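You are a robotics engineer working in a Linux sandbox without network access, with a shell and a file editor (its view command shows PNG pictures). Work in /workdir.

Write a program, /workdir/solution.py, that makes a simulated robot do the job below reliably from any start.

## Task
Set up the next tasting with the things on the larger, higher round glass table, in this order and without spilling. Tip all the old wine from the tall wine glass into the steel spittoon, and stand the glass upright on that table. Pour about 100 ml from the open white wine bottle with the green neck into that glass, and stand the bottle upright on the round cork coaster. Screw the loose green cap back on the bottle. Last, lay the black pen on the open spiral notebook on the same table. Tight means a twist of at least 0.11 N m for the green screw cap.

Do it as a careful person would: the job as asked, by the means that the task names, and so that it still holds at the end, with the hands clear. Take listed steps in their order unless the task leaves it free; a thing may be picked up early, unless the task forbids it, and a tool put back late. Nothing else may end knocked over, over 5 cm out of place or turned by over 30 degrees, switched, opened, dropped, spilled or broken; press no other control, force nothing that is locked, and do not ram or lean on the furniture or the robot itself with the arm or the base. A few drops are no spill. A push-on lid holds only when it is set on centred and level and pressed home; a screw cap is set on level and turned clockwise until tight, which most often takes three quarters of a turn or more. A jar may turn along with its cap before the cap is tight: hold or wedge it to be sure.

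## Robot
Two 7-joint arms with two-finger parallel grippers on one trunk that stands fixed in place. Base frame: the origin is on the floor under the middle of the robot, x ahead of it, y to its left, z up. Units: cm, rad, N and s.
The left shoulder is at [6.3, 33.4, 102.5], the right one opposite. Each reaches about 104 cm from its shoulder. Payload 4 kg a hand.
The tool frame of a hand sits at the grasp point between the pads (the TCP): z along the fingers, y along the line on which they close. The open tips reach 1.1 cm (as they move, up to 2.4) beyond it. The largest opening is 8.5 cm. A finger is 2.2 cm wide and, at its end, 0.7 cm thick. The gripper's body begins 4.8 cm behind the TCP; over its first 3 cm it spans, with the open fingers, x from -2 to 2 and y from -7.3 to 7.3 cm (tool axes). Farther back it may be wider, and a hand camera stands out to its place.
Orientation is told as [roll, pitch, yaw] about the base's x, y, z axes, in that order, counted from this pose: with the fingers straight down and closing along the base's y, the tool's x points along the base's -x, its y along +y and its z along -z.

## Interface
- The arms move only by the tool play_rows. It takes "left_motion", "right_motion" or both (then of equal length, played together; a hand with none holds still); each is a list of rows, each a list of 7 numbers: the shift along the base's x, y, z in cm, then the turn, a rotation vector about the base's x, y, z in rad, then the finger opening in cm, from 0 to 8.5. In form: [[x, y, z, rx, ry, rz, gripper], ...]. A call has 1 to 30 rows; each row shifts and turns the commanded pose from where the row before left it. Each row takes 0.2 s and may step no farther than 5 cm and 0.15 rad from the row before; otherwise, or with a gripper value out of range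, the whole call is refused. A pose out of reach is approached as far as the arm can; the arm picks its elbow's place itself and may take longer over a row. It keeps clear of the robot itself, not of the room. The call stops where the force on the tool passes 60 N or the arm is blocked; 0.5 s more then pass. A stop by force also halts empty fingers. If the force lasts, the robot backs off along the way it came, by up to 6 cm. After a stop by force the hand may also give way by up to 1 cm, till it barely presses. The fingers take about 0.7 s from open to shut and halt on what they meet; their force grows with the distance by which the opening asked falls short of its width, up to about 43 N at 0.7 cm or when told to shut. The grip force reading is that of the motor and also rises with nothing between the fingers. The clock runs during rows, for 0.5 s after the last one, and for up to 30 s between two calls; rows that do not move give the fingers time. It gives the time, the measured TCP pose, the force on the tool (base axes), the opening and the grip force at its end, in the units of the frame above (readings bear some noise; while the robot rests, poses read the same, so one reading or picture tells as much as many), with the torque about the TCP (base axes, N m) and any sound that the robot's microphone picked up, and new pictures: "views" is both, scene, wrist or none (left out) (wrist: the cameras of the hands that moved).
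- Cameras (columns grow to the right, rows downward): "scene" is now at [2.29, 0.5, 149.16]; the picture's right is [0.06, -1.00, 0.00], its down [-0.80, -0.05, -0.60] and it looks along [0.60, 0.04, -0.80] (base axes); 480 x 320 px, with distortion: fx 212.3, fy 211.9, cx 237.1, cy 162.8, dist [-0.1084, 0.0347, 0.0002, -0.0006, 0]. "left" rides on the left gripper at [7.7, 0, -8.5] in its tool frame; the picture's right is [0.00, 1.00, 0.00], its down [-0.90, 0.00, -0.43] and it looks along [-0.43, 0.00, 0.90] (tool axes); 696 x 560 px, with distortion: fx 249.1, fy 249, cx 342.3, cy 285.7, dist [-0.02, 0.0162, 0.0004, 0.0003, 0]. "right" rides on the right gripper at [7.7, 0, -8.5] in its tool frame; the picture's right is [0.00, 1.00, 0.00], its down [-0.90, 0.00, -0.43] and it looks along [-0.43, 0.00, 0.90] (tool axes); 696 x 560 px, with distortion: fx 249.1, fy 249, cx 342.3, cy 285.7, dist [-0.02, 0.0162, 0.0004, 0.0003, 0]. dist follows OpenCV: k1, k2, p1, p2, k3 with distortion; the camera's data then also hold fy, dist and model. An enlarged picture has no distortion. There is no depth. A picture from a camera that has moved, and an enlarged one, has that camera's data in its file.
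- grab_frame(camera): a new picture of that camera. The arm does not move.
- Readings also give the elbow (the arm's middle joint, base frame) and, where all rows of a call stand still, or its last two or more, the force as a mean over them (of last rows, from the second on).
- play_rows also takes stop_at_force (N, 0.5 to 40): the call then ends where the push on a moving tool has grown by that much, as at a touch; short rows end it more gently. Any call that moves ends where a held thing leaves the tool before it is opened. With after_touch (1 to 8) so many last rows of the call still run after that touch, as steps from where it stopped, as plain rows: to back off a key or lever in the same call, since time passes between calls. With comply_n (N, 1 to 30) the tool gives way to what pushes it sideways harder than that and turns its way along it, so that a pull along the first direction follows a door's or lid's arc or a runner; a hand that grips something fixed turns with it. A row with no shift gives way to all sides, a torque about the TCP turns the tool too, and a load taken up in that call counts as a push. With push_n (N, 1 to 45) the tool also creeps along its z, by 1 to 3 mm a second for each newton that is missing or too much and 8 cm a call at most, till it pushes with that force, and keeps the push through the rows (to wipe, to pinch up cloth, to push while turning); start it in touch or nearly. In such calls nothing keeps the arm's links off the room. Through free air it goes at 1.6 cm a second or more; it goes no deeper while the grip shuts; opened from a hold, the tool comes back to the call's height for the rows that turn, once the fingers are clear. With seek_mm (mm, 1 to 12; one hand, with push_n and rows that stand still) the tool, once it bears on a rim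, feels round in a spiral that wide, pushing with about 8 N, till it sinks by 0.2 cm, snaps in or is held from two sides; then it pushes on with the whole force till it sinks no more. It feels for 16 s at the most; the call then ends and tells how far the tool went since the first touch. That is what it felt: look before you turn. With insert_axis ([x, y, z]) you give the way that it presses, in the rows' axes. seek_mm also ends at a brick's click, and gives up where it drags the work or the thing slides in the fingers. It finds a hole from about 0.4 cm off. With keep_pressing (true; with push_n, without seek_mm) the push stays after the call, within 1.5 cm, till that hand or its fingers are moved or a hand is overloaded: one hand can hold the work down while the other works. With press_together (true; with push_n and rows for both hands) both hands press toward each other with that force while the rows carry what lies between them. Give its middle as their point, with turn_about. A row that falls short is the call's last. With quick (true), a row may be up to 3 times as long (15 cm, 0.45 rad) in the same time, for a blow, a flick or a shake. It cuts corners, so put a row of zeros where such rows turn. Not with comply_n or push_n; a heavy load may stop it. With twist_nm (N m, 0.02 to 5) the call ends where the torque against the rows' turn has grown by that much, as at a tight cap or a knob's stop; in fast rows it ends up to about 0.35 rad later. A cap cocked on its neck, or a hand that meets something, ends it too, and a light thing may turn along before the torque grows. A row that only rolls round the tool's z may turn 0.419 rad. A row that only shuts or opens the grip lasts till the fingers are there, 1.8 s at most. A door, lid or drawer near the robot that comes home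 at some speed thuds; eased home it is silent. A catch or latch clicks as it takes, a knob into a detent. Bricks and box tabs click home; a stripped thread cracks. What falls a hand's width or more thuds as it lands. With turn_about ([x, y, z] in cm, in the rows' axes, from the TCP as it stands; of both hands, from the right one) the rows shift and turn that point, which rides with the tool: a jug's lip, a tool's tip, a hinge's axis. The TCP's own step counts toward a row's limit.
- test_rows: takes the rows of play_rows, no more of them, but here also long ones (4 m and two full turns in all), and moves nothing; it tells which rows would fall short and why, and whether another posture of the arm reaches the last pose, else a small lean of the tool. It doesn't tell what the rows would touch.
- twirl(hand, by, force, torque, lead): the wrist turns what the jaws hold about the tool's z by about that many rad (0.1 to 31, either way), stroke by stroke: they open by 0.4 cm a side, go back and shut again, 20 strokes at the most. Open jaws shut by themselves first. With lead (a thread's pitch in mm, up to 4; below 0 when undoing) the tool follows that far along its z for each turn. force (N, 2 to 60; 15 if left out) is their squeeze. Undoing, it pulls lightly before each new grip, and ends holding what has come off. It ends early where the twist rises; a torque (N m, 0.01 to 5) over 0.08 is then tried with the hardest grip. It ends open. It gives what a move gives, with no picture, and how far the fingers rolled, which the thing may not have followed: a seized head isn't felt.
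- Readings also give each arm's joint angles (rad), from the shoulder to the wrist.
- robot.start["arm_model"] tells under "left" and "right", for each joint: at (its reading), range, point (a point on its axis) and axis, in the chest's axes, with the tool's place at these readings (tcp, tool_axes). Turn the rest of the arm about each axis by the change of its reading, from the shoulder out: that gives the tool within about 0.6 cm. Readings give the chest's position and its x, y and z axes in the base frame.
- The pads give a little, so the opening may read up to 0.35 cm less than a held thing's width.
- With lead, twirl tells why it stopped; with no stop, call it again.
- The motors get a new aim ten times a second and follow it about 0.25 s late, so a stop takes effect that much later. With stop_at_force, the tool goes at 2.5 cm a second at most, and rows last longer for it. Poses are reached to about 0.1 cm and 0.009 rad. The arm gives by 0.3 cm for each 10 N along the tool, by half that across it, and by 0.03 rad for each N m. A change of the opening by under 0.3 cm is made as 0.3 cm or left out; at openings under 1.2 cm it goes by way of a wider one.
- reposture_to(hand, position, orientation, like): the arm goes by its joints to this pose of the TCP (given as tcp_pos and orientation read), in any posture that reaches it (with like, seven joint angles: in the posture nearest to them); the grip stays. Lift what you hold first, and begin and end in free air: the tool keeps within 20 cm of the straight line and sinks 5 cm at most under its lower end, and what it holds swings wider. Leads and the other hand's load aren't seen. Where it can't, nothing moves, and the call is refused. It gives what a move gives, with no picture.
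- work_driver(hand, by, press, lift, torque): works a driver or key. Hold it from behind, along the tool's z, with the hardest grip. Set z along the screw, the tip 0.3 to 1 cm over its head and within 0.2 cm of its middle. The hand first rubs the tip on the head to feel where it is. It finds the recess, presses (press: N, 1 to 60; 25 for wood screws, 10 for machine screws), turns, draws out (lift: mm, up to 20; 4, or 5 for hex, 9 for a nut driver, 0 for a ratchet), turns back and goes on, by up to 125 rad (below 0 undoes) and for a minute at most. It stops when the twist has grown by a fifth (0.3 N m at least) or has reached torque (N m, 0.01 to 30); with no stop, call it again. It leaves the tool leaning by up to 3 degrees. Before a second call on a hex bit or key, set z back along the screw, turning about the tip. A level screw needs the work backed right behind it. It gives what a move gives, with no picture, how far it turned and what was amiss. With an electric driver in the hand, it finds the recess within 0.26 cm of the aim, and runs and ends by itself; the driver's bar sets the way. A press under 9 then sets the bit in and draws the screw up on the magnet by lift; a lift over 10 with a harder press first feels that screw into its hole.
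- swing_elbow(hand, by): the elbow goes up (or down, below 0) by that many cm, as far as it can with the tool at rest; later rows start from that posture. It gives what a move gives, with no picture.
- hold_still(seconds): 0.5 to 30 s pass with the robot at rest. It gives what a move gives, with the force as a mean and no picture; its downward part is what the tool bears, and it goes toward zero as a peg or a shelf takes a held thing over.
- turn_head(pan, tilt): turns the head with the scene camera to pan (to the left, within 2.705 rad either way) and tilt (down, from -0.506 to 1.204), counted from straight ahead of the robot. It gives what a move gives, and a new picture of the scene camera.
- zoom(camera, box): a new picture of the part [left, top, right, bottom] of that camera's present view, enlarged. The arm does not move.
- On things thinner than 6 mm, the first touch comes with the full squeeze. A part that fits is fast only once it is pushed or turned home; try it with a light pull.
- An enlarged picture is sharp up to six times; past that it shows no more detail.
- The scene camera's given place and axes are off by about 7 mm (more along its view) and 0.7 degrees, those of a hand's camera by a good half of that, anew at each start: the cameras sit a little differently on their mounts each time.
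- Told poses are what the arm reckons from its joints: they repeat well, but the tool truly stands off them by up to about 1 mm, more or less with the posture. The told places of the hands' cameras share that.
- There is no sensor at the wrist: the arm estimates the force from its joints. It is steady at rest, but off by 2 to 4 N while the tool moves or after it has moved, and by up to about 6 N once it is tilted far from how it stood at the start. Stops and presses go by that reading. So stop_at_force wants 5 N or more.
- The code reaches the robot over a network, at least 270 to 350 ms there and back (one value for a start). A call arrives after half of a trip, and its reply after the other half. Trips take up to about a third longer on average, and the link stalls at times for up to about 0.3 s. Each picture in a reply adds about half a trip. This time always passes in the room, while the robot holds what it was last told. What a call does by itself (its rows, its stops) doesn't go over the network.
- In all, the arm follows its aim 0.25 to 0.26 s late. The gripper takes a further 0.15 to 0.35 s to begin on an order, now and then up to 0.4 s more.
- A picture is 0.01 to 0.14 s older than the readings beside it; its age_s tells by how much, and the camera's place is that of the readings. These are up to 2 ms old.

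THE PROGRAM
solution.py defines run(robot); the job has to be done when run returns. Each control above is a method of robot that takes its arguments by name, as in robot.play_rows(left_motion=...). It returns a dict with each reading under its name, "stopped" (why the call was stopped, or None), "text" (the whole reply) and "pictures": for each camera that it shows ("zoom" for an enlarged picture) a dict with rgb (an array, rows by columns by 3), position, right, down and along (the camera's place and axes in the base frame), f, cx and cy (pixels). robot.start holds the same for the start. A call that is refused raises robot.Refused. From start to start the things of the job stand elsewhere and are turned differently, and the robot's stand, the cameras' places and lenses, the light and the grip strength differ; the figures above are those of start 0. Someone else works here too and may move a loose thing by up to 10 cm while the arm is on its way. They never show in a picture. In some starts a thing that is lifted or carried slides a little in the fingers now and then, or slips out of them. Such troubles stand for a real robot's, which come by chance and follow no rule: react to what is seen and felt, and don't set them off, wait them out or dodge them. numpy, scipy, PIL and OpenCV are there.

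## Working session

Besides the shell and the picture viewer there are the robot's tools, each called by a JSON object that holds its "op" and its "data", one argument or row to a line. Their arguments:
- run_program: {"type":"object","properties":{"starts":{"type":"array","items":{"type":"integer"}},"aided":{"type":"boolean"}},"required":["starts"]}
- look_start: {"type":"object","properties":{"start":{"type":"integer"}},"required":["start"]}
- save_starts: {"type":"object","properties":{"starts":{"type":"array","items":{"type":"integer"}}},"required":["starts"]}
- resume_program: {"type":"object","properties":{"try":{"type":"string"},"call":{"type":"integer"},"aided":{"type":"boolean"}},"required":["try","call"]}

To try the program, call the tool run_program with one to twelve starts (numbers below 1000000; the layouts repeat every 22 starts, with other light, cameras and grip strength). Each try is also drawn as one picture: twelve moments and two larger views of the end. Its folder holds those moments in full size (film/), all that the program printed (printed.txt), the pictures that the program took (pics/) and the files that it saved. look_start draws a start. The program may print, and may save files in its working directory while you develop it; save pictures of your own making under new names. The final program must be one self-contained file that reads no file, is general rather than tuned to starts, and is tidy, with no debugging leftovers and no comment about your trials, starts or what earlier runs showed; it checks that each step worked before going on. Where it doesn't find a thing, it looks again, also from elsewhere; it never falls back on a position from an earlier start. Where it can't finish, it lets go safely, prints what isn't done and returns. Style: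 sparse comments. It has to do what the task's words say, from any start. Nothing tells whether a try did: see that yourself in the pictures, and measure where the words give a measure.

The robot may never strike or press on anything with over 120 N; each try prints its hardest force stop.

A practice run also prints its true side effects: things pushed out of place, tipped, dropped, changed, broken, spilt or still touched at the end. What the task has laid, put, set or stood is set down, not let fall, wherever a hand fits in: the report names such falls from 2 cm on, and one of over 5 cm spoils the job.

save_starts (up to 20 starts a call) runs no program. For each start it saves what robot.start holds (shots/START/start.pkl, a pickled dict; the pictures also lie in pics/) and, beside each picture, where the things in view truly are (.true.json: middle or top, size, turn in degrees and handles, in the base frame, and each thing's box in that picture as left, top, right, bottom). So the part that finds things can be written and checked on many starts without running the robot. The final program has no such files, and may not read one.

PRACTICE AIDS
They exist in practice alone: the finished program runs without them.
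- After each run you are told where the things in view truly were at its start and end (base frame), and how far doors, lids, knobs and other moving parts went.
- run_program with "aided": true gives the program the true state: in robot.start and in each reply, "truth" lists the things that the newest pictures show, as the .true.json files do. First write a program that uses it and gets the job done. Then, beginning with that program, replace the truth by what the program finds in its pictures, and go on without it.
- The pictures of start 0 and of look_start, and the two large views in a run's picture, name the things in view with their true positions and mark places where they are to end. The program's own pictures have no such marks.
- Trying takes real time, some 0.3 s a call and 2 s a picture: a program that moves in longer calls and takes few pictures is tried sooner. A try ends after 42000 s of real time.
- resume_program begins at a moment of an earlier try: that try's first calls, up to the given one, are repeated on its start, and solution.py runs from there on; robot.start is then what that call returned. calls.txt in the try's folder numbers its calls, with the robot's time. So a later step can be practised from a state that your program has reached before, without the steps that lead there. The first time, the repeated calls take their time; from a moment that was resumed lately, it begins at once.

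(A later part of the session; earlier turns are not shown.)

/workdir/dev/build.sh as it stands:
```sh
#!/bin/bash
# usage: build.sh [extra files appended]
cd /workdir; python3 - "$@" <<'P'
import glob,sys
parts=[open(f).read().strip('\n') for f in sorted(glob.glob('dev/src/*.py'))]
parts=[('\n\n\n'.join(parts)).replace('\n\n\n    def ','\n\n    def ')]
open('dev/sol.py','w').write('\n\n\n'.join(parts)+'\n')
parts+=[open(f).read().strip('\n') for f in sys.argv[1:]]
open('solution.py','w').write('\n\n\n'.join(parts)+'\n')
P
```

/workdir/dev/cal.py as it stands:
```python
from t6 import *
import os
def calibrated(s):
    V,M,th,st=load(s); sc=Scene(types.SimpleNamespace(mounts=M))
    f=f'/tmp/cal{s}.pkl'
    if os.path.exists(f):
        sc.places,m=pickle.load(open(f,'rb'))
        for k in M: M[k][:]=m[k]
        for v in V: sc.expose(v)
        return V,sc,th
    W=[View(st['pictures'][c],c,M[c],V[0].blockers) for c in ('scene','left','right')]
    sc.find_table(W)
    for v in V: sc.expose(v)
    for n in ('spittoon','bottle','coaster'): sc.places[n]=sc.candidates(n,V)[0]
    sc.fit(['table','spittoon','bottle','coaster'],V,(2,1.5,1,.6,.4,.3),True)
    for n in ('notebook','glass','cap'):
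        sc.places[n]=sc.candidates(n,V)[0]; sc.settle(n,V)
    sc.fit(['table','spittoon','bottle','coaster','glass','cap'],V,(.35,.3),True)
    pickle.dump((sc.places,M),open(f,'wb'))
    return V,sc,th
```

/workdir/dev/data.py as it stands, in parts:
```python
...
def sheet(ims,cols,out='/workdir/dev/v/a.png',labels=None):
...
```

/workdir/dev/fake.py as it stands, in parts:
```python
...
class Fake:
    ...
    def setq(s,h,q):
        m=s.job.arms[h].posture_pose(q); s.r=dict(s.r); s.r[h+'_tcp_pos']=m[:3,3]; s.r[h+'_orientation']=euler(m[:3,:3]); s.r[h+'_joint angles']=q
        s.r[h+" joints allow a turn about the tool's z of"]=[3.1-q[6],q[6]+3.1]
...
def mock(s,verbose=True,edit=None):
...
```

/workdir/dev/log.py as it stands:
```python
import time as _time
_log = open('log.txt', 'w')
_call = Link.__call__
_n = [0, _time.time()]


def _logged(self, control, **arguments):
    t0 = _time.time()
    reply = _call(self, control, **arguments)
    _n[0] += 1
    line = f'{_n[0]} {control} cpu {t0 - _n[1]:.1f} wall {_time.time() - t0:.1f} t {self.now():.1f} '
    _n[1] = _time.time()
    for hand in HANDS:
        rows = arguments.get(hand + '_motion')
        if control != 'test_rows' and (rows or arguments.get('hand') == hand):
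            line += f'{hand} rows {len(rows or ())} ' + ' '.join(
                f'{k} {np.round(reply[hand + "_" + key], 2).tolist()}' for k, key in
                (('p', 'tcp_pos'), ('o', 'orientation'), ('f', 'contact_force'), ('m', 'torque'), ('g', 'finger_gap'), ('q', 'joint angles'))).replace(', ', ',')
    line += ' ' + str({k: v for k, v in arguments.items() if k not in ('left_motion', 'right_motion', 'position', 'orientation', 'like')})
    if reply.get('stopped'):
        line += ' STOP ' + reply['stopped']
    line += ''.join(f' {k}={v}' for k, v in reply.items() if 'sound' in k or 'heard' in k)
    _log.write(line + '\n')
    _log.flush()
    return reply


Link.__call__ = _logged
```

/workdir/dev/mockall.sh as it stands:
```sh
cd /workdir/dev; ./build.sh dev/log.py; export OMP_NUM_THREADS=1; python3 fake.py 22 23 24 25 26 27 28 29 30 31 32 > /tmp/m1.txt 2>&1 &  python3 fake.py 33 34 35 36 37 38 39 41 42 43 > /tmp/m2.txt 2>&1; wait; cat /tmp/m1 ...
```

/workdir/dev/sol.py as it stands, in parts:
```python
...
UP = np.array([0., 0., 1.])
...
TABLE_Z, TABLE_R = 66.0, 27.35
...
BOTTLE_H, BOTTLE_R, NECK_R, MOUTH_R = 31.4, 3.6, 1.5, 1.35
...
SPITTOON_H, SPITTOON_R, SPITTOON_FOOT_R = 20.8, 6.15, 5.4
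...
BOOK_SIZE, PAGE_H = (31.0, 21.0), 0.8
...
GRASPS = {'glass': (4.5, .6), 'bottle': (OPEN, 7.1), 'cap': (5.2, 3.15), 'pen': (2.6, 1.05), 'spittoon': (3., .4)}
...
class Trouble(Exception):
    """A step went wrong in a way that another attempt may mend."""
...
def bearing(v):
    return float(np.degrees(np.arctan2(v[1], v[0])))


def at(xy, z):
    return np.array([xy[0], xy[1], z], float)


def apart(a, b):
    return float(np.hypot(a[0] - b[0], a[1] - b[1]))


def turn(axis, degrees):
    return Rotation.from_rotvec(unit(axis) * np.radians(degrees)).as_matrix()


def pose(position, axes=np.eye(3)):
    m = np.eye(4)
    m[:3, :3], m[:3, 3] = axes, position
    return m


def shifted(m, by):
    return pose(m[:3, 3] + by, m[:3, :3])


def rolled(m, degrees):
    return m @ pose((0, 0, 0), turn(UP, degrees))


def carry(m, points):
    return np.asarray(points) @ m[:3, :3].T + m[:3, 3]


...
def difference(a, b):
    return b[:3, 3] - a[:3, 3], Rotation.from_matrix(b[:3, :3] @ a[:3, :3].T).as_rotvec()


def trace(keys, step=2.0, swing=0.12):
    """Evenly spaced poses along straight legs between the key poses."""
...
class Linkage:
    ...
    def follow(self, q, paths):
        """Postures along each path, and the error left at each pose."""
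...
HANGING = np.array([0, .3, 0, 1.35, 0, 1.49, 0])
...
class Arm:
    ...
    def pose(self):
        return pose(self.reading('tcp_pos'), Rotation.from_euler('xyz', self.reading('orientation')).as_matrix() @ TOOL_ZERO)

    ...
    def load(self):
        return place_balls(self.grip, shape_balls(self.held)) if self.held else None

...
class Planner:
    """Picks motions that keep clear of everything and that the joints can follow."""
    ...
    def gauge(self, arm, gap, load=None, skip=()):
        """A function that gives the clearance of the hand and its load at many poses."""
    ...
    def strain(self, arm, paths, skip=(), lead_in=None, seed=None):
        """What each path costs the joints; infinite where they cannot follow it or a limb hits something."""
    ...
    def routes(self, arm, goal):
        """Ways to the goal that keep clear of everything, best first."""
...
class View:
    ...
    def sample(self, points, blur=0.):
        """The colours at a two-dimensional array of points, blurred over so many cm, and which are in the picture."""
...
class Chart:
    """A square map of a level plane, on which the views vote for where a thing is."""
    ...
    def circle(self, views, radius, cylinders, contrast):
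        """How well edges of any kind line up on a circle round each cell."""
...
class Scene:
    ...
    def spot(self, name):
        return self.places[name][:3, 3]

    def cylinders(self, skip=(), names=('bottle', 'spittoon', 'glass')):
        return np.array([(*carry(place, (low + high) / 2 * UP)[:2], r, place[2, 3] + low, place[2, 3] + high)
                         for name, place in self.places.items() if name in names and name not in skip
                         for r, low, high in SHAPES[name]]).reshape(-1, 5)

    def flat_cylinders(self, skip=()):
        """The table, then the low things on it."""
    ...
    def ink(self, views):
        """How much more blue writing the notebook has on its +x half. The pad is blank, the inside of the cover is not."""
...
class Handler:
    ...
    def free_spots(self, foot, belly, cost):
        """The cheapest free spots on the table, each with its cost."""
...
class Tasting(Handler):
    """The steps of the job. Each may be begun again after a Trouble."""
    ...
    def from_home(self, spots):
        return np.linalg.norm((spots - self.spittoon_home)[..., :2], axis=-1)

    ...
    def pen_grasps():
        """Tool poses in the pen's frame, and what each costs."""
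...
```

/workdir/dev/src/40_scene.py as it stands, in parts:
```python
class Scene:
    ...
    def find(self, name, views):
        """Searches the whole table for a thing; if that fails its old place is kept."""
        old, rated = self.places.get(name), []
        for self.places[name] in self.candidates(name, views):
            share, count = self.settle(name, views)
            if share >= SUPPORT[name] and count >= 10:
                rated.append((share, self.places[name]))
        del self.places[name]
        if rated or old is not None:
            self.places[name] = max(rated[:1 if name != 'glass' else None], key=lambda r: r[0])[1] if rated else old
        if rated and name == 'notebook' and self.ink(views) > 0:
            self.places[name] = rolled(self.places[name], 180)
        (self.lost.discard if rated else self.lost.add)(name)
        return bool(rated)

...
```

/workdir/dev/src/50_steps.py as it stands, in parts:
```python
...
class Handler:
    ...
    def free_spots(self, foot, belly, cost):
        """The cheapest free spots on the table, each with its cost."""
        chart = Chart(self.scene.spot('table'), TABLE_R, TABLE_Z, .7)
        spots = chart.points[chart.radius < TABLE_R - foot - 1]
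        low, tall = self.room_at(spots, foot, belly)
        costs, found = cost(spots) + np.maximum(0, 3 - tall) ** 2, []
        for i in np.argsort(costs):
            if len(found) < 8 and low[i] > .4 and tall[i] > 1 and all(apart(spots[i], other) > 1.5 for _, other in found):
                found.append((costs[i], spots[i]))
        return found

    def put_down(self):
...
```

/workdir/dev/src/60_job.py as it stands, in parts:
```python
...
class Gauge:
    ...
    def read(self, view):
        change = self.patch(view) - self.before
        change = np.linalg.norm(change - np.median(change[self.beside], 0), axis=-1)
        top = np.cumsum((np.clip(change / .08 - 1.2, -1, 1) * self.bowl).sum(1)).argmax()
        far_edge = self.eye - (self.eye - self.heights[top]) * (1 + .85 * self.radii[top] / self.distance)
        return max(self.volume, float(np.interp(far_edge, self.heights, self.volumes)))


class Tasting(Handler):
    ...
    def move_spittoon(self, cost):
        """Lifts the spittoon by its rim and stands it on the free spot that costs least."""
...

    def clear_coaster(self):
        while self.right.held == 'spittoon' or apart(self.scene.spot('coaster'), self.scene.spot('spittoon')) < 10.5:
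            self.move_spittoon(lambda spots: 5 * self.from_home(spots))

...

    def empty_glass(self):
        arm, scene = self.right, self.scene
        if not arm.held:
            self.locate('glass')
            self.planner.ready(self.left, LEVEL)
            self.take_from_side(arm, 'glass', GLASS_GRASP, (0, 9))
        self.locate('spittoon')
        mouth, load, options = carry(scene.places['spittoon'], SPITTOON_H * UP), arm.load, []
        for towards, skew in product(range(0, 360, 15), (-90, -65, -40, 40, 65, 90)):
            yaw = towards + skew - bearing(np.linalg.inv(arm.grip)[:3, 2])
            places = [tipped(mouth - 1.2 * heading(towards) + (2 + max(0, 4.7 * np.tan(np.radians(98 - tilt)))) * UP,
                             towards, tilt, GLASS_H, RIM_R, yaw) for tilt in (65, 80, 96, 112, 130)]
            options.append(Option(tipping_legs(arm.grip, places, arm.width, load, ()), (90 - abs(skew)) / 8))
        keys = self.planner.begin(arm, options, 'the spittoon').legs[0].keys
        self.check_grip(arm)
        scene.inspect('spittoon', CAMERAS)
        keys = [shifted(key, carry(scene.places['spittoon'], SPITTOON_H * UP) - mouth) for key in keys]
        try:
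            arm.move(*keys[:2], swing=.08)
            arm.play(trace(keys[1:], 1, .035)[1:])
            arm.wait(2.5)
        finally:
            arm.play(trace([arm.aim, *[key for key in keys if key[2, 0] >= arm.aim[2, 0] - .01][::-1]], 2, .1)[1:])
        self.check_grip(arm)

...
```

```bash
cd /workdir/dev; cat > g2.py <<'E'
from fake import *
import collections
for s in [int(a) for a in sys.argv[1:]]:
    V,sc,th=calibrated(s); st=load(s)[3]; f=Fake(st); job=f.job=Tasting(f); S=job.scene
    S.places=dict(sc.places); S.overview=lambda *a:[]
    t=th['black ballpoint pen']; S.places['pen']=pose(at(t['centre'],66),turn(UP,t['yaw']+90))
    if sc.ink(V)>0: S.places['notebook']=rolled(S.places['notebook'],180)
    T=S.spot('table'); S.places['bottle']=S.places['coaster']; S.places['glass']=pose(T+(-18,-11,0)); del S.places['cap']
    f.setq('left',HANGING); f.setq('right',HANGING)
    for a in job.arms.values(): a.aim=a.pose
    print(s,'T',T[:2].round(),{k:((S.spot(k)-T)[:2].round(1).tolist(),round(bearing(S.places[k][:3,0]))) for k in ('pen','spittoon','notebook','bottle')})
    place=S.places['pen']; gap,width=GRASPS['pen']; P=job.planner
    for arm in job.arms.values():
        g=P.gauge(arm,gap,None,('pen',)); g2=P.gauge(arm,width,None,('pen',)); rows=[]
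        for local,cost in job.pen_grasps():
            grasp=place@local
            reach = [shifted(grasp @ pose((0, 0, -4)), 3 * UP), grasp @ pose((0, 0, -1.5)), grasp]
            c=min(g(trace(reach)).min(),g2(grasp[None]).min())
            st_=P.strain(arm,[trace([arm.aim,*reach])],lead_in=[len(trace([arm.aim,reach[0]]))])[0] if c>.25 else np.nan
            rows.append((c,st_))
        rows=np.array(rows); print('  ',arm.name,'clear',(rows[:,0]>.25).sum(),'max',rows[:,0].max().round(2),'reach',np.isfinite(rows[:,1]).sum())
E
python3 g2.py 30 33 34 38 42 43 22
```

```text
30 T [50. -0.] {'pen': ([7.3, -19.4], -29), 'spittoon': ([-0.1, -9.0], 0), 'notebook': ([24.7, 11.4], -152), 'bottle': ([-10.7, 1.7], 0)}
   left clear 61 max 0.85 reach 3
   right clear 61 max 0.85 reach 16
33 T [ 55. -10.] {'pen': ([5.9, -20.0], -103), 'spittoon': ([-0.2, -8.9], 0), 'notebook': ([21.7, 13.8], -127), 'bottle': ([-12.2, -0.4], 0)}
   left clear 64 max 0.85 reach 0
   right clear 64 max 0.85 reach 22
34 T [60. -5.] {'pen': ([8.2, -14.1], 46), 'spittoon': ([-0.1, -8.9], 0), 'notebook': ([23.2, 8.2], 157), 'bottle': ([-18.2, 5.5], 0)}
   left clear 13 max 0.85 reach 0
   right clear 13 max 0.85 reach 1
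38 T [55. -0.] {'pen': ([4.6, -17.8], -125), 'spittoon': ([-0.1, -8.9], 0), 'notebook': ([21.7, 13.1], -115), 'bottle': ([-13.5, 1.1], 0)}
   left clear 24 max 0.85 reach 2
   right clear 24 max 0.85 reach 18
42 T [55. -0.] {'pen': ([-7.4, 0.1], -115), 'spittoon': ([-0.1, -9.0], 0), 'notebook': ([18.9, 17.5], -98), 'bottle': ([-18.5, -3.3], 0)}
   left clear 43 max 0.85 reach 18
   right clear 43 max 0.85 reach 29
43 T [65. 10.] {'pen': ([-5.1, -15.8], 114), 'spittoon': ([-0.0, -9.0], 0), 'notebook': ([15.9, 17.4], -77), 'bottle': ([-16.2, -1.2], 0)}
   left clear 15 max 0.85 reach 0
   right clear 15 max 0.85 reach 3
22 T [65. -5.] {'pen': ([9.9, -14.7], 91), 'spittoon': ([-0.0, -9.0], 0), 'notebook': ([14.4, 14.9], -63), 'bottle': ([-10.2, -0.5], 0)}
   left clear 44 max 0.85 reach 0
   right clear 44 max 0.85 reach 15
```

```bash
cd /workdir/dev; cat > g3.py <<'E'
from cal import *
ims=[]
for s in STARTS:
    V,sc,th=calibrated(s); n=[k for k in th if 'note' in k][0]
    loc=carry(np.linalg.inv(sc.places['notebook']),at(th[n]['centre'],66))
    print(s,'ink',round(float(sc.ink(V))),'truth in frame',loc.round(1),{k:v for k,v in th[n].items() if k not in('box','centre','name')} if s==22 else '')
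    if s in (22,30,33,42):
        x,y=np.mgrid[-18:18:.08,-13:13:.08]; P=carry(sc.places['notebook'],np.stack([x,y,0*x+PAGE_H],-1))
        ims.append(V[3].sample(P)[0].transpose(1,0,2))
sheet(ims,2)
E
python3 g3.py; grep -n "ink" src_old1/*.py
```

```text
22 ink 128 truth in frame [-7.6 -0.   0. ] {'size': [16.2, 21.2, 1.3], 'yaw': -63.0, 'tilt': 0, 'foot_top_z': [66.0, 67.3]}
23 ink 58 truth in frame [-7.3 -0.1  0. ] 
24 ink -18 truth in frame [7.5 0.1 0. ] 
25 ink -43 truth in frame [7.2 0.  0. ] 
26 ink -22 truth in frame [7.6 0.1 0. ] 
27 ink -15 truth in frame [ 7.5 -0.2  0. ] 
28 ink -26 truth in frame [7.3 0.1 0. ] 
29 ink -18 truth in frame [ 7.4 -0.1  0. ] 
30 ink 20 truth in frame [-7.4  0.1  0. ] 
31 ink -17 truth in frame [7.4 0.  0. ] 
32 ink -35 truth in frame [7.3 0.1 0. ] 
33 ink 19 truth in frame [-7.6  0.1  0. ] 
34 ink -7 truth in frame [ 7.8 -0.1  0. ] 
35 ink -37 truth in frame [7.8 0.2 0. ] 
36 ink -61 truth in frame [ 7.3 -0.   0. ] 
37 ink -23 truth in frame [ 7.5 -0.2  0. ] 
38 ink 28 truth in frame [-7.5 -0.   0. ] 
39 ink 37 truth in frame [-7.2 -0.2  0. ] 
41 ink -29 truth in frame [ 7.7 -0.1  0. ] 
42 ink 19 truth in frame [-7.5  0.1  0. ] 
43 ink 41 truth in frame [-7.4  0.   0. ] 
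src_old1/10_head.py:214:class Linkage:
src_old1/20_arm.py:13:class Link:
src_old1/20_arm.py:33:    def __init__(self, link, name):
src_old1/20_arm.py:34:        start = link.robot.start
src_old1/20_arm.py:35:        self.link, self.name = link, name
src_old1/20_arm.py:37:        self.linkage = Linkage(start['arm_model'][name], pose(start['chest position'], np.transpose(start['chest axes'])))
src_old1/20_arm.py:42:        return np.array(self.link.readings[f'{self.name}_{key}'])
src_old1/20_arm.py:61:        parts = [place_balls(self.pose, hand_balls(min(self.opening, OPEN))), self.linkage.limb_balls(self.joints[None])[0]]
src_old1/20_arm.py:76:            stopped = self.link('play_rows', **{f'{self.name}_motion': self.rows(part)}, **options)['stopped']
src_old1/20_arm.py:110:        self.link('play_rows', **{f'{self.name}_motion': self.rows([self.aim])})
src_old1/20_arm.py:114:        self.link('hold_still', seconds=seconds)
src_old1/20_arm.py:119:            return 'every row is in reach' in self.link('test_rows', **{f'{self.name}_motion': self.rows(keys)})['text']
src_old1/20_arm.py:124:        return self.linkage.forward(q[None])[0][0]
src_old1/20_arm.py:127:        postures, errors = self.linkage.follow(seed, [trace([self.posture_pose(seed), goal, goal])])
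src_old1/20_arm.py:132:        reply = self.link('reposture_to', hand=self.name, position=goal[:3, 3].tolist(), orientation=euler(goal[:3, :3]),
src_old1/20_arm.py:170:        postures, errors = arm.linkage.follow(arm.joints, paths)
src_old1/20_arm.py:176:            limbs = arm.linkage.limb_balls(q[::2])
src_old1/20_arm.py:178:            margin = np.minimum(q - arm.linkage.low, arm.linkage.high - q)
src_old1/20_arm.py:290:        poses = arm.linkage.forward(q)[0]
src_old1/30_view.py:74:    def __init__(self, link, arms):
src_old1/30_view.py:75:        self.link, self.arms = link, arms
src_old1/30_view.py:77:        self.wide = {name: self.view(link.robot.start['pictures'][name], name) for name in self.mounts}
src_old1/30_view.py:113:            return self.view(self.link('grab_frame', camera=camera)['pictures'][camera], camera, subject)
src_old1/30_view.py:114:        return self.view(self.link('zoom', camera=camera, box=box)['pictures']['zoom'], camera, subject)
src_old1/40_scene.py:185:        points, ink = carry(self.places['notebook'], np.stack([x, y, 0 * x + PAGE_H], -1)), 0
src_old1/40_scene.py:192:                ink += (np.sign(x) * np.clip(blue - np.median(blue[seen]) - .08, 0, .1))[seen].sum()
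src_old1/40_scene.py:193:        return -1 if ink > 0 else 1
src_old1/50_steps.py:7:        self.link = Link(robot)
src_old1/50_steps.py:8:        self.arms = {name: Arm(self.link, name) for name in HANDS}
src_old1/50_steps.py:10:        self.cameras = Cameras(self.link, self.arms)
src_old1/60_job.py:162:        start, rate, volume, now = self.poured, 0., self.poured, self.link.now()
src_old1/60_job.py:168:            volume, now = max(volume, start + gauge.read(self.side_view())), self.link.now()
src_old1/60_job.py:178:                rate, now = 0., self.link.now()
src_old1/70_finish.py:56:            if self.link.readings[f"{arm.name} joints allow a turn about the tool's z of"][0] < 1.8:
src_old1/70_finish.py:68:                  self.link.readings[f"{arm.name} joints allow a turn about the tool's z of"])
src_old1/70_finish.py:152:                print('done', step.__name__, job.link.now())
src_old1/70_finish.py:155:                print('trouble', step.__name__, job.link.now(), trouble)
```

View /workdir/dev/v/a.png

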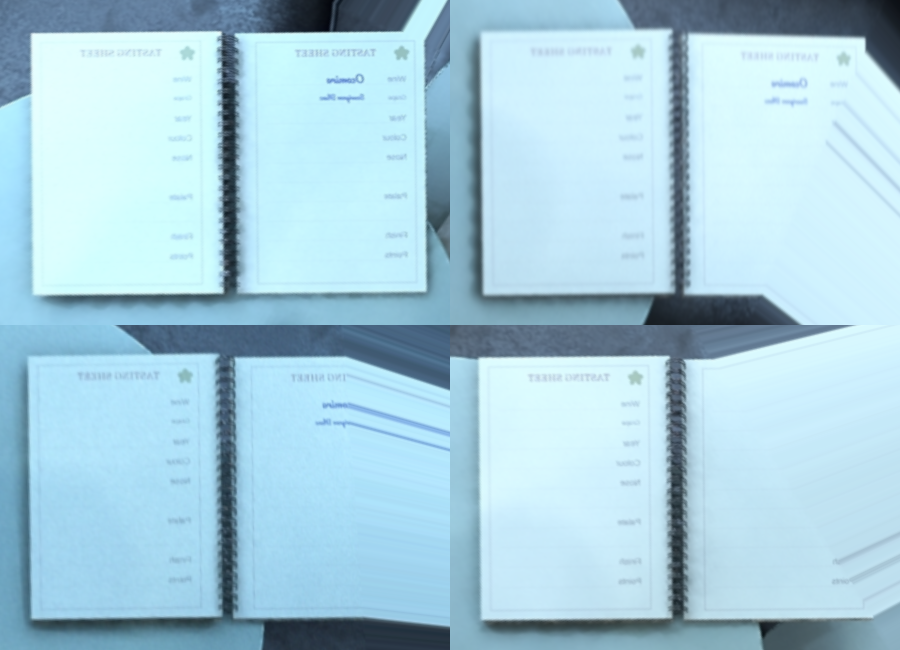

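```bash
cd /workdir/dev; sed -i "s/name == 'notebook' and self.ink(views) > 0/name == 'notebook' and self.ink(views) < 0/" src/40_scene.py; sed -i "s/sc.ink(V)>0/sc.ink(V)<0/" fake.py g2.py; time bash mockall.sh
```

```text
22 13s calls 77 t117+149 [-15. -15.] glaR:0 spiR:33 glaR:8 botL:0 glaR:21 glaL:61 botL:0 capL:21 botL:159 penR:95 notR:21* notR:21
23 10s calls 91 t112+173 [-21.  -6.] glaR:0 spiR:40 glaR:3 botL:0 glaR:11 glaL:58 botL:18 capL:23 botL:159 spiR:0 spiR:11 penL:80 notL:5 spiR:0 spiR:2
24 14s calls 90 t116+167 [-16. -14.] glaR:0 spiR:33 glaR:24 botL:0 glaR:20 glaL:63 botL:0 capL:21 botL:159 spiR:0 spiR:5 penL:93 notL:10 spiR:0 spiR:90
25 10s calls 88 t115+163 [-15. -15.] glaR:0 spiR:44 glaR:10 botL:0 glaR:24 glaL:61 botL:1 capL:21 botL:159 spiR:0 spiR:11 penR:93 notR:13 spiR:0 spiR:8
26 12s calls 79 t117+159 [-18. -12.] glaR:0 spiR:33 glaR:18 botL:0 glaR:11 glaL:64 botL:0 capL:21 botL:159 penR:82 notR:17
27 8s calls 72 t114+124 [-18. -12.] glaR:0 spiR:33 glaR:24 botL:0 glaR:11 glaL:66 botL:0 capL:21 botL:159 penR:67 notR:10
28 11s calls 75 t116+135 [-15. -15.] glaR:0 spiR:33 glaR:8 botL:0 glaR:22 glaL:61 botL:1 capL:21 botL:159 penR:88 notR:10
29 21s calls 92 t110+181 [-16. -14.] glaR:0 spiR:53 glaR:29 botL:0 glaR:14 glaL:69 botL:0 capL:21 botL:159 spiR:0 spiR:7 penL:85 
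    trouble lay_pen 246.80525542126054 there is no clear way back for the left hand notL:14 spiR:0 spiR:1
30 8s calls 74 t116+129 [-19. -10.] glaR:0 spiR:33 glaR:14 botL:18 glaR:11 glaL:65 botL:1 capL:21 botL:159 penR:65 notR:5
31 9s calls 73 t124+121 [  1. -21.] glaR:0 spiR:33 glaR:60 botL:0 glaR:11 glaL:58 botL:1 capL:21 botL:159 penL:74 notL:9
32 8s calls 73 t115+128 [-15. -12.] glaR:5 spiR:33 glaR:85 botL:19 glaR:11 glaL:77 botL:1 capL:21 botL:159 penR:68 notR:6
33 15s calls 75 t119+141 [-20.  -8.] glaR:0 spiR:33 glaR:29 botL:15 glaR:11 glaL:60 botL:4 capL:21 botL:159 penR:65 notR:9
34 11s calls 81 t118+153 [-18. -12.] glaR:0 spiR:33 glaR:5 botL:0 glaR:13 glaL:60 botL:1 capL:21 botL:159 spiR:0 spiR:3 penR:92 notR:5
35 10s calls 73 t124+116 [-18. -12.] glaR:7 spiR:33 glaR:40 botL:2 glaR:11 glaL:72 botL:1 capL:21 botL:159 penL:73 notL:7
36 11s calls 74 t116+133 [-15. -15.] glaR:0 spiR:33 glaR:30 botL:0 glaR:24 glaL:61 botL:1 capL:21 botL:159 penR:116 notR:10
37 9s calls 72 t117+126 [-19. -10.] glaR:0 spiR:34 glaR:10 botL:0 glaR:11 glaL:59 botL:0 capL:21 botL:159 penR:71 notR:8
38 8s calls 72 t116+126 [-19. -10.] glaR:0 spiR:33 glaR:19 botL:0 glaR:11 glaL:63 botL:0 capL:21 botL:159 penR:71 notR:10
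39 8s calls 74 t120+126 [-19. -10.] glaR:2 spiR:33 glaR:8 botL:0 glaR:11 glaL:59 botL:1 capL:21 botL:159 penR:66 notR:15
41 13s calls 95 t129+157 [-21.  -6.] spiR:0 spiR:30 glaR:0 spiR:34 glaR:2 botL:2 glaR:11 glaL:58 botL:3 capL:21 botL:159 penR:83 notR:14 spiR:0 spiR:29 
    trouble return_spittoon 270.7909073446376 the spittoon is not back in its place spiR:0 spiR:29 
    trouble return_spittoon 285.99090734463766 the spittoon is not back in its place 
    FAIL return_spittoon: the spittoon is not back in its place
42 8s calls 70 t114+117 [-16. -14.] glaR:0 spiR:34 glaR:48 botL:0 glaR:11 glaL:69 botL:0 capL:21 botL:159 penL:66 notL:5
43 11s calls 78 t116+148 [-15. -15.] glaR:0 spiR:33 glaR:16 botL:0 glaR:14 glaL:64 botL:0 capL:21 botL:159 penR:132 notR:37* notR:37
real	2m32.822s
user	4m1.978s
sys	0m0.763s
```

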